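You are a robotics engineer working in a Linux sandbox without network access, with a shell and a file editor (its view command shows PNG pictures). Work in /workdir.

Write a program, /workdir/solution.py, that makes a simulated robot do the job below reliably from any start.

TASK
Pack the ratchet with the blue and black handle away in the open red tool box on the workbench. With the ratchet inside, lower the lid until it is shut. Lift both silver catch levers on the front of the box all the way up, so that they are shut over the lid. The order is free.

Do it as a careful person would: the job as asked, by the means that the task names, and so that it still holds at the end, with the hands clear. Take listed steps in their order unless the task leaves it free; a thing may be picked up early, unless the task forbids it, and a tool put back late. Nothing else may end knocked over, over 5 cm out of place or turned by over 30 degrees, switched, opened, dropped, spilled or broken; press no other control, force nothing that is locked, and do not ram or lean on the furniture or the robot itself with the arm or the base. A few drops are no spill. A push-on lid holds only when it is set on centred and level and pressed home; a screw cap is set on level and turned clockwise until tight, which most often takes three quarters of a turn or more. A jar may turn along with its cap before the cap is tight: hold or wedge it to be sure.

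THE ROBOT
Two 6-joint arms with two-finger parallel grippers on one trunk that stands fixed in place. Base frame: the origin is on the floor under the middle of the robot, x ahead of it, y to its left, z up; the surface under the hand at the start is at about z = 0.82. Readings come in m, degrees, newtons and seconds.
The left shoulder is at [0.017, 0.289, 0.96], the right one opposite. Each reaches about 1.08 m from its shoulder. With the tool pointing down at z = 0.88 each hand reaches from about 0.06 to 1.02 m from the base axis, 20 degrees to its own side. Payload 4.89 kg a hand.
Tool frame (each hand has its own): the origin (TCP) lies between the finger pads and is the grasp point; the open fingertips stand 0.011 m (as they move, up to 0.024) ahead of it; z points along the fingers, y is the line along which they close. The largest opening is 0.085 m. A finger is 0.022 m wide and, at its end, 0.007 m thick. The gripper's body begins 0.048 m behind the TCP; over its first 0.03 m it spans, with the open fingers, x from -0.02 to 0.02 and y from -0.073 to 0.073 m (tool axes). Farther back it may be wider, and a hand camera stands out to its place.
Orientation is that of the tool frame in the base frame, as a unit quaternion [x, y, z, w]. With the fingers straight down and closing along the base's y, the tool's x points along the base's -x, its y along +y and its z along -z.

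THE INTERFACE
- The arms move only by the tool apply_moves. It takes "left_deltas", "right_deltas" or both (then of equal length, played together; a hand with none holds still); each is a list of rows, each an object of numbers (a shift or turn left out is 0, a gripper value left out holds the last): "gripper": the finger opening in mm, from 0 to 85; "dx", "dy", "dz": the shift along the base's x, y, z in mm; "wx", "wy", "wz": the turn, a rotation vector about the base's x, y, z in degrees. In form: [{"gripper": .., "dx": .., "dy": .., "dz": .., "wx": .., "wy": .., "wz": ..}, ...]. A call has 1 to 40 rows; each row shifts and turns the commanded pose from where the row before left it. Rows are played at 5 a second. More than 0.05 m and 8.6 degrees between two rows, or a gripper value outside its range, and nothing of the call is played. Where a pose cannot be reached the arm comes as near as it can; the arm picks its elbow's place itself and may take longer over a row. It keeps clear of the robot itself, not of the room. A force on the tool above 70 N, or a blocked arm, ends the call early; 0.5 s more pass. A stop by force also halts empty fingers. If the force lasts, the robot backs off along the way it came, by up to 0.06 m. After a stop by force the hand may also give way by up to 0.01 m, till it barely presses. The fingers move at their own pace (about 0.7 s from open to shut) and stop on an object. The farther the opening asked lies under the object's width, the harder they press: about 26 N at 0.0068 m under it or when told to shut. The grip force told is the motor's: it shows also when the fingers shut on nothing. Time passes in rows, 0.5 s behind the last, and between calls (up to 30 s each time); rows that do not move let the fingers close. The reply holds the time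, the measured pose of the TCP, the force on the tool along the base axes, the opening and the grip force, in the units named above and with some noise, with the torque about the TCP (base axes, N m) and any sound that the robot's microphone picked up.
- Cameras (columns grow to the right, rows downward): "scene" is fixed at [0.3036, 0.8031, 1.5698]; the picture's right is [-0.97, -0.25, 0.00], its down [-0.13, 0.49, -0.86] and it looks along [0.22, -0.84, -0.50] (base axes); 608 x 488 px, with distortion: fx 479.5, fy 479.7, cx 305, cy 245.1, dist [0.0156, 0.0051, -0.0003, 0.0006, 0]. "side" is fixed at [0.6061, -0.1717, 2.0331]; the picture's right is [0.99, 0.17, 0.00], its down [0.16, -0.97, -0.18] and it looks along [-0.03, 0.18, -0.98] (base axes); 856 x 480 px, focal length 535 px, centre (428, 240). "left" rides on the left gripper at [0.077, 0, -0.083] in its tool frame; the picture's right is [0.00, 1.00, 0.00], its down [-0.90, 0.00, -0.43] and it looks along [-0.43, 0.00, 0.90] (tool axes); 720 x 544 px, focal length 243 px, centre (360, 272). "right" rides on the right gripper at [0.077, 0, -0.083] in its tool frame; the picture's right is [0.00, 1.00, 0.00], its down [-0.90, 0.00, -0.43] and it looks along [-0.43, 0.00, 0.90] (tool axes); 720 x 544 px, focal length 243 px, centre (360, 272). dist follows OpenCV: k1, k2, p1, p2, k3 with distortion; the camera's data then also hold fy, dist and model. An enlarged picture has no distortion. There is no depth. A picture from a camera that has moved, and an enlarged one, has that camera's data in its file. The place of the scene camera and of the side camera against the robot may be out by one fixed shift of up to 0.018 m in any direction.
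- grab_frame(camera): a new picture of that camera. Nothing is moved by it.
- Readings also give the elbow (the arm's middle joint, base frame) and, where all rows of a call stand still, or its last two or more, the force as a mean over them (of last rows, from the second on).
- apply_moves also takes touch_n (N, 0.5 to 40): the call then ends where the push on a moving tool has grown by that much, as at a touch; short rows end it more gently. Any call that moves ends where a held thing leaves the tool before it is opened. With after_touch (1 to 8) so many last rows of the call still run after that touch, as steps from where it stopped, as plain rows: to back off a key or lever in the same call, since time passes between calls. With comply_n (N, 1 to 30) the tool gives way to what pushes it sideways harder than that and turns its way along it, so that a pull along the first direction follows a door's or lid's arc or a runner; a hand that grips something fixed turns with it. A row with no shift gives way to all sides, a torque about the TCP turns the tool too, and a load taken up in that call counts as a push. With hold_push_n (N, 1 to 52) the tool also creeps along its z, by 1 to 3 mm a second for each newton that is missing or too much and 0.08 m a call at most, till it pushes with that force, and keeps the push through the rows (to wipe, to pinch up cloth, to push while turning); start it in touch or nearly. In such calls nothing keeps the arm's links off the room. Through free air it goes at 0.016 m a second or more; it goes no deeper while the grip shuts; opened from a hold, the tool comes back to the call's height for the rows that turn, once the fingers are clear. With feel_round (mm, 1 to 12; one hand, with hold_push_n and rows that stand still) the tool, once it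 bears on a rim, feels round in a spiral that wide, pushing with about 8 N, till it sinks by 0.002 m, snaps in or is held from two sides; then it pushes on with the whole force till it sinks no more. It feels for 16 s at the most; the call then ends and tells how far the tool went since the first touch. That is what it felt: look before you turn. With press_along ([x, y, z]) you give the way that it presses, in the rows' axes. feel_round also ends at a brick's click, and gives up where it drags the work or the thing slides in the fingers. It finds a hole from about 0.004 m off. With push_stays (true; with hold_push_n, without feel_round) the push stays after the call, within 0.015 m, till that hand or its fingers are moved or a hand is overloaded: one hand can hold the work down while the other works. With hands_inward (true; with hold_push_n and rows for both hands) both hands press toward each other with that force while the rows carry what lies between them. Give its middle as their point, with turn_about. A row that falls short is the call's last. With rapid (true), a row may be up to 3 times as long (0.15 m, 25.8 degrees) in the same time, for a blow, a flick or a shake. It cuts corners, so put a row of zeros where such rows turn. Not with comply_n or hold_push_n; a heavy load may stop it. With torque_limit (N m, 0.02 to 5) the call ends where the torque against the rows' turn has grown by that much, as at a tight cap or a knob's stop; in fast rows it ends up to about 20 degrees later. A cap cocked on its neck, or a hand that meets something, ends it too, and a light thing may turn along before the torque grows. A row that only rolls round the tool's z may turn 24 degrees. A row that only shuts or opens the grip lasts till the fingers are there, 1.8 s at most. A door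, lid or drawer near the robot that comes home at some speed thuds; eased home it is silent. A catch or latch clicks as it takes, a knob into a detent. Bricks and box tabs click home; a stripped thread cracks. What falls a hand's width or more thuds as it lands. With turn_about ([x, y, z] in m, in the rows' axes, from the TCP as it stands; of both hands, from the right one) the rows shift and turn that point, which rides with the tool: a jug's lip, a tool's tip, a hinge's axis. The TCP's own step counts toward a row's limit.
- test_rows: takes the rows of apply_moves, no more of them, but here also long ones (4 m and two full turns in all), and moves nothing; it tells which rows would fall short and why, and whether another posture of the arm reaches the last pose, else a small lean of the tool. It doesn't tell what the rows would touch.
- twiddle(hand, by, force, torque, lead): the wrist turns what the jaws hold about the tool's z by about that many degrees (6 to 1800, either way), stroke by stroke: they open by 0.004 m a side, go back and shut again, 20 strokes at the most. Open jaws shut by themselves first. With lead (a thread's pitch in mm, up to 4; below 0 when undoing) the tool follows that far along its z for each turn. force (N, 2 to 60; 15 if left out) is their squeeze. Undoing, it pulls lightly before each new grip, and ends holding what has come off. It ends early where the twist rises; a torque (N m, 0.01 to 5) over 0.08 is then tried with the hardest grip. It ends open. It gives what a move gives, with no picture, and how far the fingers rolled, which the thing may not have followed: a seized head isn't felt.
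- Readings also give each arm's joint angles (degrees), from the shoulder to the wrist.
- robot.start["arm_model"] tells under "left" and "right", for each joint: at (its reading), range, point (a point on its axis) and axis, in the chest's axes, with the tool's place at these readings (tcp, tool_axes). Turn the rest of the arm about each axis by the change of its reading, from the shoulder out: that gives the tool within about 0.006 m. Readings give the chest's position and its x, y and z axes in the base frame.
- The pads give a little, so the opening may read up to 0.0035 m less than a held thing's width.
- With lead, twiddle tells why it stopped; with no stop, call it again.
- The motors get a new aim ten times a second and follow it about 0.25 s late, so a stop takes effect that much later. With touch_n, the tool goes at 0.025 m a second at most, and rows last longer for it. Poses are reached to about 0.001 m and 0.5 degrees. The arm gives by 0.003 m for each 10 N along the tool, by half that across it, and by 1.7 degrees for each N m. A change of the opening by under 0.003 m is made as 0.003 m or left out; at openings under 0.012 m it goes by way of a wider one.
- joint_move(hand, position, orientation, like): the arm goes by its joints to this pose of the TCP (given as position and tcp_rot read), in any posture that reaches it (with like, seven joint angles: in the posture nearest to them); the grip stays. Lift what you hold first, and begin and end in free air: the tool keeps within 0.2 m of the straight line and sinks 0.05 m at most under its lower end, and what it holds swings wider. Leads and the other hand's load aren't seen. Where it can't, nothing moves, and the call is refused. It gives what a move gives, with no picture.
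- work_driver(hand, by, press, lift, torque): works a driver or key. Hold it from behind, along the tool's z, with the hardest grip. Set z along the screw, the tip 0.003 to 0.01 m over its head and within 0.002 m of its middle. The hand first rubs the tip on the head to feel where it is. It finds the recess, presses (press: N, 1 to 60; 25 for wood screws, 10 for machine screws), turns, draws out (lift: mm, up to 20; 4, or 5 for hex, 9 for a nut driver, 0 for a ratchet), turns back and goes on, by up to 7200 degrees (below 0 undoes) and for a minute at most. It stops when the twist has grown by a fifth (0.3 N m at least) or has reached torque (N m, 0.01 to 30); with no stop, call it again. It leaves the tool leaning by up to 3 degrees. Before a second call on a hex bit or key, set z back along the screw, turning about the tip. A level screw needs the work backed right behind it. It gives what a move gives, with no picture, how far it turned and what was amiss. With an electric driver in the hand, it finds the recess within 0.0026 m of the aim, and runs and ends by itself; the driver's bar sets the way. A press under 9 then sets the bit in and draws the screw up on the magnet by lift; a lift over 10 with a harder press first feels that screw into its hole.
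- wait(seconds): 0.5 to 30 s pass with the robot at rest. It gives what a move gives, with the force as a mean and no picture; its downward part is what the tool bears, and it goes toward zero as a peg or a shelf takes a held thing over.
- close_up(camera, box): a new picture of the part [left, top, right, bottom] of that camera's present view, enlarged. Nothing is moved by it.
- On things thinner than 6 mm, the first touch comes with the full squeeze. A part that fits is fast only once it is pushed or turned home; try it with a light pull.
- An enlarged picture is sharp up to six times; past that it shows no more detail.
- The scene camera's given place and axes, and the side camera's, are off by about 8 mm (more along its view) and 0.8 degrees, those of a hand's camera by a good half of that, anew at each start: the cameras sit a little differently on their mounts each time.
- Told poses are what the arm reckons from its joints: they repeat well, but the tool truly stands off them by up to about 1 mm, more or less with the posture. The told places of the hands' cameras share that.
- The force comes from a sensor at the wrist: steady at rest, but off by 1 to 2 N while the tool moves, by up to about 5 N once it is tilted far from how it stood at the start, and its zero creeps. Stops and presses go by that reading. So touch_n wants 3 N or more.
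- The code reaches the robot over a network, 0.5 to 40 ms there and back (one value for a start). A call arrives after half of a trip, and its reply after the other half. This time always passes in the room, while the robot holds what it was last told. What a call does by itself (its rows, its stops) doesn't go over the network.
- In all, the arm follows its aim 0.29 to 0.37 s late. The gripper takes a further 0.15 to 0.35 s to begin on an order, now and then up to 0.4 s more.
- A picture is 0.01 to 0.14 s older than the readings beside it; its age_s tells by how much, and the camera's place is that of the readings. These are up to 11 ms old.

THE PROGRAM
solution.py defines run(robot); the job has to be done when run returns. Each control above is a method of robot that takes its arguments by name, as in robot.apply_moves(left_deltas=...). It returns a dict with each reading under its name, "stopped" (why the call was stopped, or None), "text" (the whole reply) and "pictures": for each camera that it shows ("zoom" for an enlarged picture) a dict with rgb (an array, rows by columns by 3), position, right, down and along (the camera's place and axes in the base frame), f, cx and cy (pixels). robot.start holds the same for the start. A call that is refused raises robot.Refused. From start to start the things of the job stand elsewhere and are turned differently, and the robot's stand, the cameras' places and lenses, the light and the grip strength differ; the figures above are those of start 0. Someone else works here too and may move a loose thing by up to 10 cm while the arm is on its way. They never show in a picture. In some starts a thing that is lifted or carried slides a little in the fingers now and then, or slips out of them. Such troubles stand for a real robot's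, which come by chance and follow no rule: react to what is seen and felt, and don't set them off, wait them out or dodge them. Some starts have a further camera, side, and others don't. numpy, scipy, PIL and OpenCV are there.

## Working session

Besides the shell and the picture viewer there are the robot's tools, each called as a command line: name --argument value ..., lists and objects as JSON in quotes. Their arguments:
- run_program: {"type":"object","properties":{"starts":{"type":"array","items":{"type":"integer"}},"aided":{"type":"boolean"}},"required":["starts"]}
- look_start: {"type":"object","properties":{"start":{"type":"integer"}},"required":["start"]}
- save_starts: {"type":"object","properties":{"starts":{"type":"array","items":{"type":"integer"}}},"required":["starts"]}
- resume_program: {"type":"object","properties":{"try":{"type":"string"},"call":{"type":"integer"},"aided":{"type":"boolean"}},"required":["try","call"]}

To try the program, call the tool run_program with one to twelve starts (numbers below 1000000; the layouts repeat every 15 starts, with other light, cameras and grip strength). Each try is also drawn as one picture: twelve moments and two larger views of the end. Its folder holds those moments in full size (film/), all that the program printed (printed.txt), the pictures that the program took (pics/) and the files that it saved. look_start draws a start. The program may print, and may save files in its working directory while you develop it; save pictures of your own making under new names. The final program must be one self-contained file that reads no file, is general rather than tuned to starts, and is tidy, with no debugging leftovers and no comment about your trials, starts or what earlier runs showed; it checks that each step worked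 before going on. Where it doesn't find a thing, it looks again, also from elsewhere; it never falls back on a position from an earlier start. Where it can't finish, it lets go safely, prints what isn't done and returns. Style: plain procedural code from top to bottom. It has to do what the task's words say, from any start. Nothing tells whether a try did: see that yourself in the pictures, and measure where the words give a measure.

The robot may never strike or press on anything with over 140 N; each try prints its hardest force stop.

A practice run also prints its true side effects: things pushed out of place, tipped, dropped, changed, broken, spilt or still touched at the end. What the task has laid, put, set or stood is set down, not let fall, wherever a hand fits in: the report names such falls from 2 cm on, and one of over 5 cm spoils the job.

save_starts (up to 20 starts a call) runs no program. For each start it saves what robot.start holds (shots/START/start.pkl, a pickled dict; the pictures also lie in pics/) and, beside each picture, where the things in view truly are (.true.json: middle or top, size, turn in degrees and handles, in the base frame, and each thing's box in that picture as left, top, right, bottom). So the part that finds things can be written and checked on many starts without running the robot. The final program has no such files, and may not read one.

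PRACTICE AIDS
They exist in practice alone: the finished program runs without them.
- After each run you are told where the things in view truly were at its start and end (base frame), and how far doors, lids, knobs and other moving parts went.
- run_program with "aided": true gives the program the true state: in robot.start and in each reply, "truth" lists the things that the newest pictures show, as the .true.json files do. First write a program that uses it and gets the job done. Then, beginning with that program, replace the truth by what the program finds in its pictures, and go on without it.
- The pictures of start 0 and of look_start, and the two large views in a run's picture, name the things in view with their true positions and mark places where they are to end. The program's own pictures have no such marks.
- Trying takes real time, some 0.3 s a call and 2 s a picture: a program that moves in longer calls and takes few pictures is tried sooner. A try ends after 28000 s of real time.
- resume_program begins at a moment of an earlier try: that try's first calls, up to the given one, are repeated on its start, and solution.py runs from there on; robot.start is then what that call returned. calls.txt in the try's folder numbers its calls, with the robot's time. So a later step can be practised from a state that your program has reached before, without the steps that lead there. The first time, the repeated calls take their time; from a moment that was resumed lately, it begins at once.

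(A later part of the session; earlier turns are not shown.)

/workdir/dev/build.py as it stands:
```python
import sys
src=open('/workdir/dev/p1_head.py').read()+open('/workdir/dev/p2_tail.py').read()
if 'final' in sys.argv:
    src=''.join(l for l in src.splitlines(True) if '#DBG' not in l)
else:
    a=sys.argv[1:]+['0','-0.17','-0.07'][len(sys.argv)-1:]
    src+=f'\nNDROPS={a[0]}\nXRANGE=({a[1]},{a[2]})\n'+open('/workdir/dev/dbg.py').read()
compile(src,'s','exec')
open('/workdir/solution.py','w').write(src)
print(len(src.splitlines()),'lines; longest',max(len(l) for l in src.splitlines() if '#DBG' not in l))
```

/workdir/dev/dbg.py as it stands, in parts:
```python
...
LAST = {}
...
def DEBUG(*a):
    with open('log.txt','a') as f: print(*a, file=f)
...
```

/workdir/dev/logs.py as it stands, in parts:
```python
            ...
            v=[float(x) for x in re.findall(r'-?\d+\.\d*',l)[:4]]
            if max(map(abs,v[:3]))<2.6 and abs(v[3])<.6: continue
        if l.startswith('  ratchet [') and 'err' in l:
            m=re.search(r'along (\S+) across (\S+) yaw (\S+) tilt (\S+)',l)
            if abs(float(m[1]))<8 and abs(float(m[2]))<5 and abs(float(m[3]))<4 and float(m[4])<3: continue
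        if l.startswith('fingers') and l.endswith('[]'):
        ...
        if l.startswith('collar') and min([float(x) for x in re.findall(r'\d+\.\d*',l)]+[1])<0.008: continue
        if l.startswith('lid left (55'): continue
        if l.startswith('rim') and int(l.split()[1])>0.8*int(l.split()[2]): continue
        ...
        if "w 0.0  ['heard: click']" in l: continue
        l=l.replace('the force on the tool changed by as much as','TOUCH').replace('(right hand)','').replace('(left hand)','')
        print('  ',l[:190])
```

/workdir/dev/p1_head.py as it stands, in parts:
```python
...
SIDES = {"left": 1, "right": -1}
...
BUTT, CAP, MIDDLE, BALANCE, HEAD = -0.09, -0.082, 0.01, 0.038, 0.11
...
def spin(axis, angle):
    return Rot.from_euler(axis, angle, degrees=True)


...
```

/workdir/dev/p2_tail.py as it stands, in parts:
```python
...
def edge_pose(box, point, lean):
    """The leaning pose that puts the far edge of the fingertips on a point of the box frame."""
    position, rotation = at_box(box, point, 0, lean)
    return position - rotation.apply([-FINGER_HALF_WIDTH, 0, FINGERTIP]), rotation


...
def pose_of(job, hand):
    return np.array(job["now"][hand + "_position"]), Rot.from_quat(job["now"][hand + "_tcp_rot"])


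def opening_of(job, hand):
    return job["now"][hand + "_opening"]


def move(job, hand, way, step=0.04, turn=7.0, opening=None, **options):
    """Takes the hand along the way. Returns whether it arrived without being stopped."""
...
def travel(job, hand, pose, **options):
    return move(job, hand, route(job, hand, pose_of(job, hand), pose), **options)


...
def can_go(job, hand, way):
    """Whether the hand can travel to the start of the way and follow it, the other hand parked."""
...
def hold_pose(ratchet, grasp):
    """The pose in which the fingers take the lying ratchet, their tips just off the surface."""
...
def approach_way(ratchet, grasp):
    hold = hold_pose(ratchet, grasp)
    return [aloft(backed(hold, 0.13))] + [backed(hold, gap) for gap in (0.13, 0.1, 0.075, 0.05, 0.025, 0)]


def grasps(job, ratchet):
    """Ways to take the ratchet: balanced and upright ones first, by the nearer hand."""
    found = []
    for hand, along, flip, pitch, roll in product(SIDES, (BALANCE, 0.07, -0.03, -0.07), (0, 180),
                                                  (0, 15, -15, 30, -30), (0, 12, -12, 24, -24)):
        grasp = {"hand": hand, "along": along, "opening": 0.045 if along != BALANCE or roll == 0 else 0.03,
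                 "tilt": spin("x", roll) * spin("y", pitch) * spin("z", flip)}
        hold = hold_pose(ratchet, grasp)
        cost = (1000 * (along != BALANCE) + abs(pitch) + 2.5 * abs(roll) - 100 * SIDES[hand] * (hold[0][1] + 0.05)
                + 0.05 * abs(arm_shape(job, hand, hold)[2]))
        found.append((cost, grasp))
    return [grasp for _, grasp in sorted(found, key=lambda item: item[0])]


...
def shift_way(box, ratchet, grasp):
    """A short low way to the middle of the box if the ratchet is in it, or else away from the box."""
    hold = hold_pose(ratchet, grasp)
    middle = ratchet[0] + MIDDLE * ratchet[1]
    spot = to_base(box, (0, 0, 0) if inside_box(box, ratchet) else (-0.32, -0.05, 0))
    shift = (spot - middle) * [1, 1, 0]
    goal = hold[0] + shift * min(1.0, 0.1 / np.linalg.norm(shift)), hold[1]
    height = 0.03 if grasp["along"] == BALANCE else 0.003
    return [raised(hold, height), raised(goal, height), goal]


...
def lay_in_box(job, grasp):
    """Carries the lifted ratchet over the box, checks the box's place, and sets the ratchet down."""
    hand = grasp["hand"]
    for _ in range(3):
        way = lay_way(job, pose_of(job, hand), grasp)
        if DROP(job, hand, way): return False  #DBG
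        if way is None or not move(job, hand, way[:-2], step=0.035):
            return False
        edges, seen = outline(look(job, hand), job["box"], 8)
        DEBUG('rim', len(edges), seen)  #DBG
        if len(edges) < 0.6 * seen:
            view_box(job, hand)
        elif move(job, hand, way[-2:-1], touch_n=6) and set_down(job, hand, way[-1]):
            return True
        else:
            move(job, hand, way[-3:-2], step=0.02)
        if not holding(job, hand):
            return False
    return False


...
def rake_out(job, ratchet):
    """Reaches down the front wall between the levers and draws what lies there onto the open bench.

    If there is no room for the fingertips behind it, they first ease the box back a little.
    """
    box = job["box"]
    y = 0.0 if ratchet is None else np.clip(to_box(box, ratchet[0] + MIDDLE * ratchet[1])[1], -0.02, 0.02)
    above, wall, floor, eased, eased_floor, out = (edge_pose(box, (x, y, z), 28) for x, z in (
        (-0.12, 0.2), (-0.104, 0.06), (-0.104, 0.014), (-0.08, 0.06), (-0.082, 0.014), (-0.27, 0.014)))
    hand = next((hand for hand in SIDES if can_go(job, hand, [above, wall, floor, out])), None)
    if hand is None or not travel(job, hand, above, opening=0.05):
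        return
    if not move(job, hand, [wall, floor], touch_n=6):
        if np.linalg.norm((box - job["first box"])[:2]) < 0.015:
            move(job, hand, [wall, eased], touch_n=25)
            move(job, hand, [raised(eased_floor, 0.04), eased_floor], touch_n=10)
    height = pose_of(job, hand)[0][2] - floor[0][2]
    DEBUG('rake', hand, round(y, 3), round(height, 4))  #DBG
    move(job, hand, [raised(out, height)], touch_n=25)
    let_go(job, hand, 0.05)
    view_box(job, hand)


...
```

```bash
cd /workdir && python3 - <<'EOF'
s=open('dev/p2_tail.py').read()
old=s[s.index("    above, wall, floor, eased"):s.index("    height = pose_of(job, hand)[0][2] - floor[0][2]")]
s=s.replace(old,'''    above, wall, floor, out = (edge_pose(box, (x, y, z), 28) for x, z in
                               ((-0.12, 0.2), (-0.104, 0.06), (-0.104, 0.014), (-0.27, 0.014)))
    hand = next((hand for hand in SIDES if can_go(job, hand, [above, wall, floor, out])), None)
    if hand is None or not travel(job, hand, above, opening=0.05):
        return
    if not move(job, hand, [wall, floor], touch_n=6) and np.linalg.norm((box - job["first box"])[:2]) < 0.012:
        move(job, hand, [wall, edge_pose(box, (-0.074, y, 0.06), 28)], touch_n=25)
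        move(job, hand, [edge_pose(box, (-0.083, y, 0.06), 28)])
        move(job, hand, [edge_pose(box, (-0.083, y, 0.014), 28)], touch_n=8)
''')
old=s[s.index("    found = []\n    for hand, along"):s.index("        hold = hold_pose(ratchet, grasp)\n        cost")]
s=s.replace(old,'''    found = []
    spots = [*product([BALANCE], (0, 12, -12, 24, -24)), *product((0.07, -0.03, -0.07), (0, 12, -12))]
    for hand, (along, roll), pitch, flip in product(SIDES, spots, (0, 15, -15, 30, -30), (0, 180)):
        grasp = {"hand": hand, "along": along, "tilt": spin("x", roll) * spin("y", pitch) * spin("z", flip),
                 "opening": 0.032 if along == BALANCE and roll else 0.045}
''')
s=s.replace('height = 0.03 if grasp["along"] == BALANCE else 0.003','height = 0.042 if grasp["along"] == BALANCE else 0.003')
s=s.replace("""        DEBUG('rim', len(edges), seen)  #DBG""","""        DEBUG('rim', len(edges), seen); HELD(job, hand)  #DBG""")
open('dev/p2_tail.py','w').write(s)
s=open('dev/dbg.py').read()
s+='''
def HELD(job, hand):
    t = LAST.get("ratchet")
    if t:
        p, R = pose_of(job, hand)
        DEBUG("held", (1000 * R.inv().apply(np.array(t["centre"]) - p)).round(), "tilt", t["tilt"], t.get("foot_top_z"), opening_of(job, hand))
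'''
open('dev/dbg.py','w').write(s)
s=open('dev/logs.py').read()
s=s.replace("        if l.startswith('lid left (55'): continue","        if l.startswith('lid left (55') or re.match(r'plan \\w+ 0.038 \\[ ?-0. +0. +(0|180).\\] True',l) or re.match(r'fingers \\w+ 0 0.0 ',l): continue\n        if re.match(r'held \\[ ?-?(2[4-9]|3[0-2])\\. .* tilt [0-3] ',l): continue")
s=s.replace("if max(map(abs,v[:3]))<2.6 and abs(v[3])<.6: continue","if max(map(abs,v[:3]))<(10 if L.index(l)==1 else 3.5) and abs(v[3])<.6: continue")
s=s.replace("abs(float(m[1]))<8 and abs(float(m[2]))<5 and abs(float(m[3]))<4 and float(m[4])<3","abs(float(m[1]))<9 and abs(float(m[2]))<9 and abs(float(m[3]))<6")
s=s.replace("        l=l.replace('the force","        if 'row' in l and 'w 0.01' in l and 'the force on' in l and re.search(r'off 0.00[0-4]',l): continue\n        if l.startswith('  moved') and l.endswith('  []') and re.search(r'off 0.00[0-4]',l) and max(abs(float(x)) for x in re.search(r'F \\[(.*?)\\]',l)[1].split(','))<7: continue\n        l=l.replace('the held thing left the tool; the commanded','LOST').replace('the force")
open('dev/logs.py','w').write(s)
EOF
python3 dev/build.py 2 -0.135 -0.085
```

```text
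929 lines; longest 231
```

run_program --starts '[116,117,118,119,120,121]' --aided true

```text
start 116: the program ran to its end; ended at 137 s after 70 calls; force stops 0; side effects: none; picture: runs/014_start116/film.png
truly, at the start (base frame, m): ratchet middle [0.444, -0.241, 0.836], turned -83.0 degrees; tool box top [0.68, 0.08, 0.822], turned 90.0 degrees; tool box lid middle [0.851, 0.08, 1.037], turned to 105.0 degrees (shut 0.0, open 105.0); left tool box catch middle [0.553, 0.2, 0.902], turned to 100.0 degrees (shut 0.0, open 100.0); right tool box catch middle [0.553, -0.04, 0.902], turned to 100.0 degrees (shut 0.0, open 100.0)
truly, at the end (base frame, m): ratchet middle [0.677, 0.082, 0.836], turned -91.0 degrees; tool box top [0.68, 0.08, 0.822], turned 90.0 degrees; tool box lid middle [0.851, 0.08, 1.037], turned to 105.0 degrees (shut 0.0, open 105.0); left tool box catch middle [0.553, 0.2, 0.902], turned to 100.0 degrees (shut 0.0, open 100.0); right tool box catch middle [0.553, -0.04, 0.902], turned to 100.0 degrees (shut 0.0, open 100.0); red tool box middle [0.68, 0.08, 0.885], turned 90.0 degrees; yellow flange bolt middle [0.6, -0.18, 0.84], turned -90.0 degrees; yellow flange bolt middle [0.612, -0.215, 0.84], turned -53.0 degrees; yellow flange bolt middle [0.6, -0.25, 0.84], turned -16.0 degrees; white cable's coupler middle [0.847, 0.322, 0.824], turned -74.0 degrees; white cable middle [0.89, 0.31, 0.823]; yellow flange bolt middle [0.612, -0.285, 0.84], turned 21.0 degrees; nut middle [0.715, -0.305, 0.838], turned -80.0 degrees; washer middle [0.763, -0.302, 0.835], turned -90.0 degrees; 13 mm spanner middle [0.37, -0.5, 0.824], turned 0.0 degrees; nut middle [0.747, -0.33, 0.838], turned -20.0 degrees
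truly, parts that move: tool box lid turns from 0 (shut) to 105 (open) degrees: 105 at the start, 105 to 105 on the way, 105 at the end; left tool box catch turns from 0 (shut) to 100 (open) degrees: 100 at the start, 100 to 100 on the way, 100 at the end; right tool box catch turns from 0 (shut) to 100 (open) degrees: 100 at the start, 100 to 100 on the way, 100 at the end
packed

start 117: the program ran to its end; ended at 174 s after 97 calls; force stops 0; side effects: ratchet was dropped, not set down; ratchet was let fall 14 cm into its place; picture: runs/014_start117/film.png
truly, at the start (base frame, m): ratchet middle [0.35, -0.123, 0.836], turned -85.0 degrees; tool box top [0.629, 0.102, 0.822], turned 95.0 degrees; tool box lid middle [0.799, 0.118, 1.037], turned to 105.0 degrees (shut 0.0, open 105.0); left tool box catch middle [0.491, 0.209, 0.902], turned to 100.0 degrees (shut 0.0, open 100.0); right tool box catch middle [0.513, -0.03, 0.902], turned to 100.0 degrees (shut 0.0, open 100.0)
truly, at the end (base frame, m): ratchet middle [0.514, 0.11, 0.836], turned -84.0 degrees; tool box top [0.643, 0.106, 0.822], turned 95.0 degrees; tool box lid middle [0.814, 0.122, 1.037], turned to 105.0 degrees (shut 0.0, open 105.0); left tool box catch middle [0.505, 0.213, 0.902], turned to 100.0 degrees (shut 0.0, open 100.0); right tool box catch middle [0.528, -0.026, 0.902], turned to 100.0 degrees (shut 0.0, open 100.0); 13 mm spanner middle [0.37, -0.45, 0.824], turned 0.0 degrees
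truly, parts that move: tool box lid turns from 0 (shut) to 105 (open) degrees: 105 at the start, 105 to 105 on the way, 105 at the end; left tool box catch turns from 0 (shut) to 100 (open) degrees: 100 at the start, 100 to 100 on the way, 100 at the end; right tool box catch turns from 0 (shut) to 100 (open) degrees: 100 at the start, 100 to 100 on the way, 100 at the end
Not done: put the ratchet in the box, shut the lid, shut the left catch, shut the right catch.

start 118: the program ran to its end; ended at 162 s after 79 calls; force stops 0; side effects: ratchet was dropped, not set down; ratchet was let fall 19 cm into its place; picture: runs/014_start118/film.png
truly, at the start (base frame, m): ratchet middle [0.405, -0.201, 0.836], turned -45.0 degrees; tool box top [0.73, 0.18, 0.822], turned 90.0 degrees; tool box lid middle [0.901, 0.18, 1.037], turned to 105.0 degrees (shut 0.0, open 105.0); left tool box catch middle [0.603, 0.3, 0.902], turned to 100.0 degrees (shut 0.0, open 100.0); right tool box catch middle [0.603, 0.06, 0.902], turned to 100.0 degrees (shut 0.0, open 100.0)
truly, at the end (base frame, m): ratchet middle [0.628, 0.186, 0.836], turned -90.0 degrees; tool box top [0.752, 0.18, 0.822], turned 90.0 degrees; tool box lid middle [0.923, 0.179, 1.037], turned to 105.0 degrees (shut 0.0, open 105.0); left tool box catch middle [0.625, 0.3, 0.902], turned to 100.0 degrees (shut 0.0, open 100.0); right tool box catch middle [0.624, 0.06, 0.902], turned to 100.0 degrees (shut 0.0, open 100.0)
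truly, parts that move: tool box lid turns from 0 (shut) to 105 (open) degrees: 105 at the start, 105 to 105 on the way, 105 at the end; left tool box catch turns from 0 (shut) to 100 (open) degrees: 100 at the start, 100 to 100 on the way, 100 at the end; right tool box catch turns from 0 (shut) to 100 (open) degrees: 100 at the start, 100 to 100 on the way, 100 at the end
Not done: put the ratchet in the box, shut the lid, shut the left catch, shut the right catch.

start 119: the program ran to its end; ended at 153 s after 84 calls; force stops 0; side effects: none; picture: runs/014_start119/film.png
truly, at the start (base frame, m): ratchet middle [0.456, 0.007, 0.836], turned -65.0 degrees; tool box top [0.68, 0.13, 0.822], turned 90.0 degrees; tool box lid middle [0.851, 0.13, 1.037], turned to 105.0 degrees (shut 0.0, open 105.0); left tool box catch middle [0.553, 0.25, 0.902], turned to 100.0 degrees (shut 0.0, open 100.0); right tool box catch middle [0.553, 0.01, 0.902], turned to 100.0 degrees (shut 0.0, open 100.0)
truly, at the end (base frame, m): ratchet middle [0.698, 0.132, 0.838], turned -91.0 degrees; tool box top [0.703, 0.13, 0.822], turned 90.0 degrees; tool box lid middle [0.874, 0.131, 1.037], turned to 105.0 degrees (shut 0.0, open 105.0); left tool box catch middle [0.575, 0.25, 0.902], turned to 100.0 degrees (shut 0.0, open 100.0); right tool box catch middle [0.575, 0.01, 0.902], turned to 100.0 degrees (shut 0.0, open 100.0); red tool box middle [0.703, 0.13, 0.885], turned 90.0 degrees; yellow flange bolt middle [0.6, -0.13, 0.84], turned -90.0 degrees; yellow flange bolt middle [0.612, -0.165, 0.84], turned -53.0 degrees; white cable's coupler middle [0.847, 0.372, 0.824], turned -74.0 degrees; yellow flange bolt middle [0.6, -0.2,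 0.84], turned -16.0 degrees; white cable middle [0.89, 0.36, 0.823]; yellow flange bolt middle [0.612, -0.235, 0.84], turned 21.0 degrees; nut middle [0.715, -0.255, 0.838], turned -80.0 degrees; washer middle [0.763, -0.252, 0.835], turned -90.0 degrees; nut middle [0.747, -0.28, 0.838], turned -20.0 degrees; steel parts dish middle [0.735, -0.28, 0.841], turned -85.0 degrees
truly, parts that move: tool box lid turns from 0 (shut) to 105 (open) degrees: 105 at the start, 105 to 105 on the way, 105 at the end; left tool box catch turns from 0 (shut) to 100 (open) degrees: 100 at the start, 100 to 100 on the way, 100 at the end; right tool box catch turns from 0 (shut) to 100 (open) degrees: 100 at the start, 100 to 100 on the way, 100 at the end
packed

start 120: the program ran to its end; ended at 155 s after 82 calls; force stops 0; side effects: none; picture: runs/014_start120/film.png
truly, at the start (base frame, m): ratchet middle [0.35, -0.161, 0.836], turned 106.0 degrees; tool box top [0.68, 0.08, 0.822], turned 90.0 degrees; tool box lid middle [0.851, 0.08, 1.037], turned to 105.0 degrees (shut 0.0, open 105.0); left tool box catch middle [0.553, 0.2, 0.902], turned to 100.0 degrees (shut 0.0, open 100.0); right tool box catch middle [0.553, -0.04, 0.902], turned to 100.0 degrees (shut 0.0, open 100.0)
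truly, at the end (base frame, m): ratchet middle [0.7, 0.084, 0.836], turned 91.0 degrees; tool box top [0.703, 0.08, 0.822], turned 90.0 degrees; tool box lid middle [0.874, 0.08, 1.037], turned to 105.0 degrees (shut 0.0, open 105.0); left tool box catch middle [0.576, 0.2, 0.902], turned to 100.0 degrees (shut 0.0, open 100.0); right tool box catch middle [0.576, -0.04, 0.902], turned to 100.0 degrees (shut 0.0, open 100.0); red tool box middle [0.703, 0.08, 0.885], turned 90.0 degrees; white cable middle [0.89, 0.31, 0.823]; yellow flange bolt middle [0.6, -0.18, 0.84], turned -90.0 degrees; yellow flange bolt middle [0.612, -0.215, 0.84], turned -53.0 degrees; yellow flange bolt middle [0.6, -0.25, 0.84], turned -16.0 degrees; 13 mm spanner middle [0.37, -0.5, 0.824], turned 0.0 degrees
truly, parts that move: tool box lid turns from 0 (shut) to 105 (open) degrees: 105 at the start, 105 to 105 on the way, 105 at the end; left tool box catch turns from 0 (shut) to 100 (open) degrees: 100 at the start, 100 to 100 on the way, 100 at the end; right tool box catch turns from 0 (shut) to 100 (open) degrees: 100 at the start, 100 to 100 on the way, 100 at the end
packed

start 121: the program ran to its end; ended at 92 s after 54 calls; force stops 0; side effects: none; picture: runs/014_start121/film.png
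truly, at the start (base frame, m): ratchet middle [0.355, 0.046, 0.836], turned -165.0 degrees; tool box top [0.73, 0.18, 0.822], turned 90.0 degrees; tool box lid middle [0.901, 0.18, 1.037], turned to 105.0 degrees (shut 0.0, open 105.0); left tool box catch middle [0.603, 0.3, 0.902], turned to 100.0 degrees (shut 0.0, open 100.0); right tool box catch middle [0.603, 0.06, 0.902], turned to 100.0 degrees (shut 0.0, open 100.0)
truly, at the end (base frame, m): ratchet middle [0.731, 0.179, 0.839], turned -88.0 degrees; tool box top [0.73, 0.18, 0.822], turned 90.0 degrees; tool box lid middle [0.901, 0.18, 1.037], turned to 105.0 degrees (shut 0.0, open 105.0); left tool box catch middle [0.603, 0.301, 0.902], turned to 100.0 degrees (shut 0.0, open 100.0); right tool box catch middle [0.602, 0.061, 0.902], turned to 100.0 degrees (shut 0.0, open 100.0); red tool box middle [0.73, 0.18, 0.885], turned 90.0 degrees; white cable's plug middle [0.872, 0.302, 0.824], turned -175.0 degrees; yellow flange bolt middle [0.65, -0.08, 0.84], turned -90.0 degrees; yellow flange bolt middle [0.662, -0.115, 0.84], turned -53.0 degrees; yellow flange bolt middle [0.65, -0.15, 0.84], turned -16.0 degrees; white cable's coupler middle [0.897, 0.422, 0.824], turned -74.0 degrees; white cable middle [0.94, 0.41, 0.823]; yellow flange bolt middle [0.662, -0.185, 0.84], turned 21.0 degrees; steel parts dish middle [0.785, -0.23, 0.841], turned -85.0 degrees
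truly, parts that move: tool box lid turns from 0 (shut) to 105 (open) degrees: 105 at the start, 105 to 105 on the way, 105 at the end; left tool box catch turns from 0 (shut) to 100 (open) degrees: 100 at the start, 100 to 100 on the way, 100 at the end; right tool box catch turns from 0 (shut) to 100 (open) degrees: 100 at the start, 100 to 100 on the way, 100 at the end
packed
```

```bash
cd /workdir && python3 dev/logs.py 014 | cut -c1-130 | uniq | head -90
```

```text
== 014_start116
     box err mm [-1.7  2.5 -0.5] yaw 0.78 lid 103.9 [105.0, 100.0, 100.0]
   DROP at -0.116 -> [-0.122  0.006  0.016] yaw -91 tilt 0 [0.82, 0.852]
     ratchet None ([0.559, 0.084, 0.836], -91.0, 0)
   rake left 0.002 0.0007
   DROP at -0.130 -> [-0.335  0.054  0.012] yaw -106 tilt 127 [0.808, 0.857]
   fingers left 0 0.0147 [0.0, -0.6, 0.6] []
   held [32. -4. 13.] tilt 126 [0.998, 1.045] 0.0147
== 014_start117
   collar [0.0615]
     ratchet [ 0.418 -0.055  0.838] err along -81.2 across -1.1 yaw 179.8 tilt 0 span 0.083 [0.54 0.23]
   plan right -0.07 [-0.  0.  0.] False
     moved right t 59.5 [0.4031, -0.1749, 0.9602] off 0.0748 0.2 F [-0.6, -0.8, 0.1] w 0.0 stopped in row 6 : LOST  []
   DROP at -0.101 -> [-0.126  0.012  0.053] yaw -86 tilt 25 [0.817, 0.93]
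     ratchet None ([0.503, 0.102, 0.873], -80.0, 25)
     moved left t 105.6 [0.5029, 0.0971, 0.9115] off 0.0614 0.3 F [0.4, -1.5, 0.7] w 0.0504 stopped in row 4 : TOUCH w []
     moved left t 107.0 [0.5036, 0.0965, 0.9103] off 0.0343 0.7 F [0.6, -1.4, 0.0] w 0.0496 stopped in row 2 : TOUCH w []
     moved left t 108.5 [0.5236, 0.0995, 0.8976] off 0.0026 0.3 F [-8.1, -1.7, 4.3] w 0.0512  []
     moved left t 109.5 [0.5237, 0.1005, 0.8936] off 0.0436 0.3 F [-3.7, -1.3, -0.1] w 0.0501 stopped in row 1 : TOUCH w []
   rake left 0.008 0.0435
     moved left t 133.5 [0.519, 0.1085, 0.862] off 0.0121 0.2 F [0.7, -0.2, 1.6] w 0.0504 stopped in row 6 : TOUCH w []
   rake left 0.015 0.0121
     moved left t 156.5 [0.5182, 0.1083, 0.8623] off 0.0121 0.1 F [1.3, -0.3, 0.5] w 0.0504 stopped in row 6 : TOUCH w []
   rake left 0.015 0.012
== 014_start118
   DROP at -0.104 -> [-0.12   0.008  0.016] yaw -92 tilt 0 [0.82, 0.852]
     ratchet None ([0.611, 0.188, 0.836], -92.0, 0)
     ratchet [0.609 0.198 0.838] err along -0.8 across -2.3 yaw 8.1 tilt 0 span 0.085 [0.2  0.16]
     moved left t 63.7 [0.607, 0.1878, 0.8638] off 0.0135 0.1 F [-0.6, 1.1, 0.9] w 0.0504 stopped in row 6 : TOUCH w []
     moved left t 66.8 [0.6329, 0.1879, 0.8971] off 0.0034 0.4 F [-9.6, 2.6, 0.9] w 0.0507  []
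     moved left t 70.5 [0.6276, 0.1884, 0.8535] off 0.0032 0.4 F [-0.2, 2.3, -0.1] w 0.0504 stopped in row 2 : TOUCH w []
   rake left 0.008 0.0031
   DROP at -0.112 -> [-0.126  0.006  0.015] yaw -89 tilt 0 [0.82, 0.852]
     ratchet None ([0.627, 0.186, 0.836], -89.0, 0)
     moved left t 122.1 [0.6293, 0.1826, 0.8639] off 0.0129 0.4 F [-0.6, 1.4, -0.1] w 0.0501 stopped in row 6 : TOUCH w []
   rake left 0.003 0.0129
     moved left t 144.9 [0.6292, 0.1855, 0.8645] off 0.0137 0.6 F [0.3, 0.8, 0.7] w 0.0501 stopped in row 6 : TOUCH w []
   rake left 0.005 0.0137
== 014_start119
   plan left -0.07 [-0.  0.  0.] False
   fingers left 0 0.0287 [-0.1, 0.8, 1.6] []
   DROP at -0.119 -> [-0.125  0.008  0.015] yaw -88 tilt 0 [0.82, 0.852]
     ratchet None ([0.556, 0.137, 0.836], -88.0, 0)
     moved left t 77.2 [0.5567, 0.132, 0.8634] off 0.0119 0.4 F [-0.5, 0.1, 1.8] w 0.0504 stopped in row 6 : TOUCH w []
     moved left t 80.5 [0.5831, 0.1313, 0.8984] off 0.0034 0.7 F [-10.4, 1.1, 3.3] w 0.0508  []
   rake left 0.003 -0.0
     ratchet None ([0.381, 0.093, 0.836], -26.0, 0)
     ratchet [0.368 0.085 0.838] err along 1.0 across -12.6 yaw -1.3 tilt 0 span 0.082 [0.28 0.  ]
   DROP at -0.127 -> [-0.266  0.061  0.013] yaw -100 tilt 91 [0.817, 0.854]
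   fingers left 0 0.0123 [-0.7, 0.1, 0.9] []
   held [31. -6. 12.] tilt 89 [1.005, 1.041] 0.0123
== 014_start120
   DROP at -0.094 -> [-0.164 -0.043  0.012] yaw 108 tilt 126 [0.808, 0.857]
     ratchet None ([0.517, 0.036, 0.833], 108.0, 126)
     ratchet [0.528 0.02  0.838] err along -9.9 across -5.2 yaw -1.8 tilt 126 span 0.082 [0.28 0.09]
   plan left 0.038 [-12.  15. 180.] True
   fingers left 0 0.0125 [0.8, -0.3, 0.4] []
   collar [0.0095]
   DROP at -0.105 -> [-0.121 -0.012  0.015] yaw 92 tilt 91 [0.817, 0.854]
     ratchet None ([0.56, 0.067, 0.836], 92.0, 91)
     moved left t 103.0 [0.5563, 0.0666, 0.8681] off 0.0172 0.2 F [2.3, 0.3, 1.0] w 0.0499 stopped in row 6 : TOUCH w []
     moved left t 106.0 [0.5839, 0.0663, 0.8977] off 0.0026 0.5 F [-8.4, -1.5, 2.5] w 0.0504  []
     moved left t 109.5 [0.5788, 0.0672, 0.8579] off 0.0071 0.7 F [3.2, -0.4, -1.1] w 0.0499 stopped in row 2 : TOUCH w []
   rake left -0.012 0.007
   held [-24.  -5.  15.] tilt 126 [0.995, 1.044] 0.0152
== 014_start121
   DROP at -0.110 -> [-0.197  0.041  0.019] yaw -116 tilt 0 [0.82, 0.852]
     ratchet [0.545 0.224 0.838] err along 0.8 across 8.1 yaw 9.4 tilt 0 span 0.083 [0.24 0.14]
   DROP at -0.097 -> [-0.017  0.005  0.022] yaw -88 tilt 0 [0.823, 0.855]
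   plan left 0.038 [-0.  0.  0.] False
```

```bash
cd /workdir; ls; ls dev runs; wc -l dev/*.py; cat dev/build.py; cat dev/p1_head.py
```

```text
dev
pics
runs
shots
solution.py
start0
view
dev:
base.py
build.py
dbg.py
geo.py
logs.py
mont.py
p1_head.py
p2_tail.py
t1.py
tplan.py
tv.py
vis.py

runs:
002_start0
003_start0
004_start0
005_start0
006_start0
006_start2
007_start0
007_start10
007_start8
010_start0
010_start14
010_start6
011_start0
011_start1
011_start10
011_start11
011_start12
011_start2
011_start3
011_start4
011_start5
011_start7
011_start8
011_start9
012_start101
012_start102
012_start103
012_start104
012_start105
012_start106
012_start107
012_start108
013_start110
013_start111
013_start112
013_start113
013_start114
013_start115
014_start116
014_start117
014_start118
014_start119
014_start120
014_start121
   32 dev/base.py
   10 dev/build.py
   54 dev/dbg.py
   36 dev/geo.py
   28 dev/logs.py
   12 dev/mont.py
  317 dev/p1_head.py
  555 dev/p2_tail.py
   55 dev/t1.py
   24 dev/tplan.py
   24 dev/tv.py
  118 dev/vis.py
 1265 total
import sys
src=open('/workdir/dev/p1_head.py').read()+open('/workdir/dev/p2_tail.py').read()
if 'final' in sys.argv:
    src=''.join(l for l in src.splitlines(True) if '#DBG' not in l)
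else:
    a=sys.argv[1:]+['0','-0.17','-0.07'][len(sys.argv)-1:]
    src+=f'\nNDROPS={a[0]}\nXRANGE=({a[1]},{a[2]})\n'+open('/workdir/dev/dbg.py').read()
compile(src,'s','exec')
open('/workdir/solution.py','w').write(src)
print(len(src.splitlines()),'lines; longest',max(len(l) for l in src.splitlines() if '#DBG' not in l))
"""Packs the ratchet into the red tool box, lowers the lid and shuts both catches.

Lengths are in m and angles in degrees. A pose is (TCP position, Rotation) in the base frame.
The box frame stands on the bench under the middle of the box: x points from the catches to
the hinge, y to the left. A box is the array [x, y, z, yaw, lid angle]. A ratchet is (place of
its blue collar, unit vector towards its head).
"""
from itertools import chain, combinations, product

import cv2
import numpy as np
from scipy.ndimage import map_coordinates
from scipy.optimize import least_squares, minimize
from scipy.spatial.transform import Rotation as Rot

BENCH_Z = 0.82
UP = np.array([0.0, 0.0, 1.0])
SIDES = {"left": 1, "right": -1}

# The tool box, in its own frame, with the lid shut.
BODY = ((-0.1, -0.2, 0.0), (0.1, 0.2, 0.125))
LID = ((-0.1, -0.2, 0.125), (0.1, 0.2, 0.173))
HINGE = np.array([0.103, 0.0, 0.125])
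LID_OPEN = 105
TAB_END, TAB_MIDDLE, TAB_TOP = -0.114, 0.147, 0.150
LEVER_Y = 0.12
LEVER_PIVOT = np.array([-0.1035, 0.0, 0.092])
LEVER_FACE, LEVER_TIP = -0.1145, -0.167
# Its front, back and left walls and its left lever, hanging open; the right half is the same.
OBSTACLES = [((-0.1, 0.0, 0.0), (-0.097, 0.2, 0.125)), ((0.097, 0.0, 0.0), (0.106, 0.2, 0.125)),
             ((-0.1, 0.197, 0.0), (0.1, 0.2, 0.125)), ((LEVER_TIP, 0.104, 0.068), (-0.1, 0.136, 0.115))]

# The ratchet, measured from its collar along its axis.
BUTT, CAP, MIDDLE, BALANCE, HEAD = -0.09, -0.082, 0.01, 0.038, 0.11
AXIS_HEIGHT = 0.018

# The hand and the arm.
DOWN = Rot.from_quat([0, 1, 0, 0])
FINGERTIP = 0.024
FINGER_HALF_WIDTH = 0.011
# Linkage, palm, body, camera, camera mount and wrist, in the tool frame.
HAND_PARTS = [((-0.02, -0.073, -0.078), (0.02, 0.073, -0.048)),
              ((-0.04, -0.071, -0.1), (0.04, 0.071, -0.078)),
              ((-0.04, -0.045, -0.2), (0.04, 0.045, -0.1)),
              ((0.04, -0.015, -0.125), (0.1, 0.015, -0.075)),
              ((-0.056, -0.02, -0.118), (-0.03, 0.02, -0.078)),
              ((-0.06, -0.06, -0.3), (0.06, 0.06, -0.19))]
TOOL_LENGTH, WRIST_LINK, ARM_OFFSET = 0.242, 0.1, 0.134
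LONGEST_STRETCH, WIDEST_ROLL = 0.8, 168
TRAVEL_Z = BENCH_Z + 0.215
HOOK_OPENING = 0.045


# ---------------------------------------------------------------- geometry

def spin(axis, angle):
    return Rot.from_euler(axis, angle, degrees=True)


def unit(vector):
    return vector / np.linalg.norm(vector)


def wrap(angle):
    return (angle + 180) % 360 - 180


def bearing(vector):
    return np.degrees(np.arctan2(vector[1], vector[0]))


def to_base(box, points):
    return spin("z", box[3]).apply(points) + box[:3]


def to_box(box, points):
    return spin("z", -box[3]).apply(points - box[:3])


def swung(points, pivot, angle):
    """Points of the box frame, turned about an axis along y through the pivot."""
    return spin("y", angle).apply(np.asarray(points) - pivot) + pivot


def box_corners(box):
    """The eight corners of the body, then those of the lid, in the base frame."""
    body, lid = (np.array(list(product(*zip(*part)))) for part in (BODY, LID))
    return to_base(box, np.vstack([body, swung(lid, HINGE, box[4])]))


def inside_box(box, ratchet):
    collar, axis = ratchet
    ends = to_box(box, collar + np.outer([BUTT, HEAD], axis))
    return bool(np.all(np.abs(ends[:, :2]) < np.array(BODY[1][:2]) + 0.005))


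# ---------------------------------------------------------------- pictures

def prepared(picture, hand):
    """The picture with its colour cast taken out and the colour maps that the finders use."""
    rgb = picture["rgb"].astype(np.float32)
    top, low = rgb.max(2), rgb.min(2)
    grey = (top - low < 0.2 * top) & (top > 70) & (top < 240)
    if grey.mean() > 0.03:
        rgb /= np.median(rgb[grey] / rgb[grey][:, 1:2], axis=0)
    rgb = cv2.GaussianBlur(rgb, (0, 0), 0.7)
    red, green, blue = cv2.split(rgb)
    return dict(picture, hand=hand, rgb=rgb, chroma=red - green,
                red=(red - green - np.abs(green - blue)) / (red + 20),
                blue=np.minimum(blue - red, 1.6 * (blue - green)) / (blue + 25))


def remounted(picture, mount):
    """The picture with its camera shifted by mount[:3] and turned by mount[3:], in its own axes."""
    axes = np.array([picture["right"], picture["down"], picture["along"]])
    right, down, along = Rot.from_rotvec(mount[3:], degrees=True).as_matrix() @ axes
    return dict(picture, position=picture["position"] + mount[:3] @ axes,
                right=right, down=down, along=along)


def project(picture, points):
    offset = points - picture["position"]
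    scale = picture["f"] / np.maximum(offset @ picture["along"], 0.02)
    return np.stack([picture["cx"] - 0.5 + scale * (offset @ picture["right"]),
                     picture["cy"] - 0.5 + scale * (offset @ picture["down"])], -1)


def sight_line(picture, pixel):
    x, y = (pixel + 0.5 - [picture["cx"], picture["cy"]]) / picture["f"]
    return picture["along"] + x * picture["right"] + y * picture["down"]


def sample(image, pixels):
    """Values of a one-channel image at the pixels; NaN outside it."""
    return map_coordinates(image, [pixels[..., 1], pixels[..., 0]], order=1, cval=np.nan)


def behind_hand(picture):
    """Pixels that may show the camera's own hand: dark, not red, and low in the picture."""
    mask = (picture["rgb"].max(2) < 90) & (picture["red"] < 0.25)
    mask[:int(0.53 * len(mask))] = False
    return mask


# ---------------------------------------------------------------- finding the box

def search_box(pictures):
    """The box whose silhouette best covers the red of the pictures, to about a centimetre."""
    shrink = 4
    masks = []
    for picture in pictures:
        worth = np.where(behind_hand(picture), 0, np.where(picture["red"] > 0.25, 1, -1))
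        masks.append(cv2.resize(worth.astype(np.float32), None, fx=1 / shrink, fy=1 / shrink,
                                interpolation=cv2.INTER_AREA))

    def cost(place, lid):
        corners = box_corners([place[0], place[1], BENCH_Z, place[2], lid])
        total = 0.0
        for picture, mask in zip(pictures, masks):
            pixels = (project(picture, corners) + 0.5) / shrink - 0.5
            cover = np.zeros(mask.shape, np.uint8)
            for part in (pixels[:8], pixels[8:]):
                hull = cv2.convexHull(np.round(16 * part).astype(np.int32))
                cv2.fillConvexPoly(cover, hull, 1, shift=4)
            total -= float(mask[cover > 0].sum())
        return total

    best = (0.0, None)
    for lid in (LID_OPEN, 0):
        grid = product(np.arange(0.4, 1.05, 0.06), np.arange(-0.6, 0.65, 0.08), [0.0])
        first = np.array(min(grid, key=lambda place: cost(place, lid)))
        simplex = first + np.vstack([np.zeros(3), np.diag([0.04, 0.04, 15])])
        found = minimize(cost, first, args=(lid,), method="Nelder-Mead",
                         options=dict(initial_simplex=simplex, maxfev=150))
        if found.fun < best[0]:
            best = (found.fun, np.array([found.x[0], found.x[1], BENCH_Z, found.x[2], lid]))
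    return best[1]


def outline(picture, box, reach):
    """Looks across the model's silhouette, reach pixels to each side, for the edge of the red.

    Returns rows of (corner, corner, share of the way between them, edge pixel, outward normal)
    and the number of places that were open to view.
    """
    corners = box_corners(box)
    pixels = project(picture, corners).astype(np.float32)
    ahead = (corners - picture["position"]) @ picture["along"] > 0.03
    hulls = [cv2.convexHull(pixels[k:k + 8], returnPoints=False)[:, 0] + k for k in (0, 8)]
    rows = []
    for hull, other in (hulls, hulls[::-1]):
        for i, j in zip(hull, np.roll(hull, 1)):
            run_x, run_y = pixels[j] - pixels[i]
            length = np.hypot(run_x, run_y)
            if length < 10 or not ahead[i] or not ahead[j]:
                continue
            normal = np.array([run_y, -run_x]) / length
            normal *= np.sign(normal @ (pixels[i] - pixels[hull].mean(0)))
            for share in np.linspace(0.05, 0.95, int(min(length / 5, 40))):
                pixel = project(picture, corners[i] + share * (corners[j] - corners[i]))
                if cv2.pointPolygonTest(pixels[other], (pixel + 2 * normal).tolist(), True) < -4:
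                    rows.append([i, j, share, *pixel, *normal])
    rows = np.reshape(rows, (-1, 7))
    steps = np.arange(-reach - 3, reach + 3.1, 0.5)
    lines = rows[:, None, 3:5] + steps[:, None] * rows[:, None, 5:7]
    chroma, red = sample(picture["chroma"], lines), sample(picture["red"], lines)
    open_view = sample(behind_hand(picture).astype(np.float32), lines)[:, 12:] < 0.5
    edge = open_view & (red[:, :-12] > 0.25) & (red[:, 12:] < 0.15)
    fall = np.nan_to_num(chroma[:, 5:-7] - chroma[:, 7:-5])
    index = np.arange(len(rows))
    peak = np.argmax(np.where(edge, fall, 0)[:, 1:-1], axis=1) + 1
    before, at, after = (fall[index, peak + k] for k in (-1, 0, 1))
    offset = steps[peak + 6] + 0.25 * (before - after) / np.minimum(before - 2 * at + after, -1e-3)
    rows[:, 3:5] += offset[:, None] * rows[:, 5:7]
    keep = edge[index, peak] & (at > 6) & (at >= before) & (at >= after)
    return rows[keep], int(open_view[:, 2 * reach].sum())


def fit_box(pictures, box, mounts, trust):
    """Fits the box and the cameras' mounts to the silhouettes.

    trust scales how far the mounts may move. Returns the box, the mounts, and whether the
    model then lies on the edges in every picture.
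    """
    guess = np.concatenate([box, [0.0], mounts["left"], mounts["right"]])
    guess[2], guess[4] = BENCH_Z, LID_OPEN if box[4] > LID_OPEN / 2 else 0
    spread = np.concatenate([[0.1, 0.1, 0.002, 30, 1.5, 0.3],
                             np.tile(np.repeat([0.003, 0.3], 3), 2) / trust])

    def camera(picture, x):
        return remounted(picture, x[6:12] if picture["hand"] == "left" else x[12:])

    def misses(x, edges):
        corners = box_corners(x[:5])
        result = []
        for picture, (rows, _) in zip(pictures, edges):
            first, second = corners[rows[:, 0].astype(int)], corners[rows[:, 1].astype(int)]
            pixels = project(camera(picture, x), first + rows[:, 2:3] * (second - first))
            result.append(np.sum((pixels - rows[:, 3:5]) * rows[:, 5:7], axis=1) + x[5])
        return result

    def residuals(x, edges, scale):
        miss = np.concatenate(misses(x, edges))
        damped = np.sign(miss) * scale * np.sqrt(np.log1p((miss / scale) ** 2))
        return np.concatenate([damped, (x - guess) / spread])

    x = guess
    for reach in (14, 7, 3):
        edges = [outline(camera(picture, x), x[:5], reach) for picture in pictures]
        x = least_squares(residuals, x, x_scale=spread, args=(edges, reach / 5), max_nfev=15).x
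    hits = [np.sum(np.abs(miss) < 1.5) for miss in misses(x, edges)]
    good = sum(hits) >= 40 and all(hit >= 0.5 * seen - 5 for hit, (_, seen) in zip(hits, edges))
    DEBUG('fit', x[:5].round(4), 'hits', [(int(h), s) for h, (_, s) in zip(hits, edges)], good)  #DBG
    return x[:5], {"left": x[6:12], "right": x[12:]}, good


# ---------------------------------------------------------------- finding the ratchet

def blue_spots(picture):
    """Blue patches as (middle pixel, place at the height of a lying ratchet's axis, area)."""
    mask = (picture["blue"] > 0.16).astype(np.uint8)
    mask = cv2.morphologyEx(mask, cv2.MORPH_CLOSE, np.ones((3, 3), np.uint8))
    count, labels, stats, _ = cv2.connectedComponentsWithStats(mask)
    spots = []
    for label in np.flatnonzero(stats[1:, cv2.CC_STAT_AREA] >= 8) + 1:
        patch = labels == label
        moments = cv2.moments(cv2.convexHull(cv2.findNonZero(patch.astype(np.uint8))))
        if moments["m00"] == 0 or picture["blue"][patch].max() < 0.24:
            continue
        pixel = np.array([moments["m10"], moments["m01"]]) / moments["m00"]
        line = sight_line(picture, pixel)
        if line[2] > -0.3:
            continue
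        depth = (BENCH_Z + AXIS_HEIGHT - picture["position"][2]) / line[2]
        area = patch.sum() * (depth / picture["f"]) ** 2 / np.linalg.norm(line)
        if 3e-5 < area < 1.3e-3:
            spots.append((pixel, picture["position"] + depth * line, area))
    return spots


def strip(picture, start, axis, along, across):
    """Colours on a level grid laid from start along the axis: along x across x 3."""
    grid = (start + np.asarray(along)[:, None, None] * axis
            + np.asarray(across)[:, None] * np.cross(UP, axis))
    pixels = project(picture, grid)
    return np.stack([sample(channel, pixels) for channel in cv2.split(picture["rgb"])], -1)


def shaft_evidence(picture, start, axis):
    """How strongly something narrow stands out from its background beyond start."""
    colours = strip(picture, start, axis, np.arange(0.02, 0.1, 0.004),
                    [-0.023, *np.linspace(-0.008, 0.008, 9), 0.023])
    middle, flanks = colours[:, 1:-1, None], colours[:, None, [0, -1]]
    contrast = np.abs(middle - flanks).max(3).min(2).mean(1) / (flanks.max((1, 2, 3)) + 20)
    return float(np.nan_to_num(contrast).mean())


def find_ratchet(picture):
    """The ratchet, as two blue patches with the black grip between and a shaft beyond one."""
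    best = (0.0, None)
    for first, second in combinations(blue_spots(picture), 2):
        span = np.linalg.norm(second[1] - first[1])
        if not 0.8 < span / -CAP < 1.25:
            continue
        axis = unit(second[1] - first[1])
        colours = strip(picture, first[1], axis, span * np.linspace(0.3, 0.7, 7),
                        [-0.024, -0.007, 0, 0.007, 0.024]).max(2)
        grip, around = np.median(colours[:, 1:4]), np.median(colours[:, [0, 4]].max(1))
        if not grip < 0.8 * around:
            continue
        for cap, collar, way in ((first, second, axis), (second, first, -axis)):
            score = (1 + shaft_evidence(picture, collar[1], way) - shaft_evidence(picture, cap[1], -way)
                     + 0.08 * np.clip(np.log(collar[2] / cap[2]), -0.4, 0.4) - abs(span / -CAP - 1))
            if score > best[0]:
                best = (score, (collar[1], way))
                INFO.update(span=span, areas=(collar[2], cap[2]), grip=grip / around, ev=(shaft_evidence(picture, collar[1], way), shaft_evidence(picture, cap[1], -way)))  #DBG
    return best[1]
```

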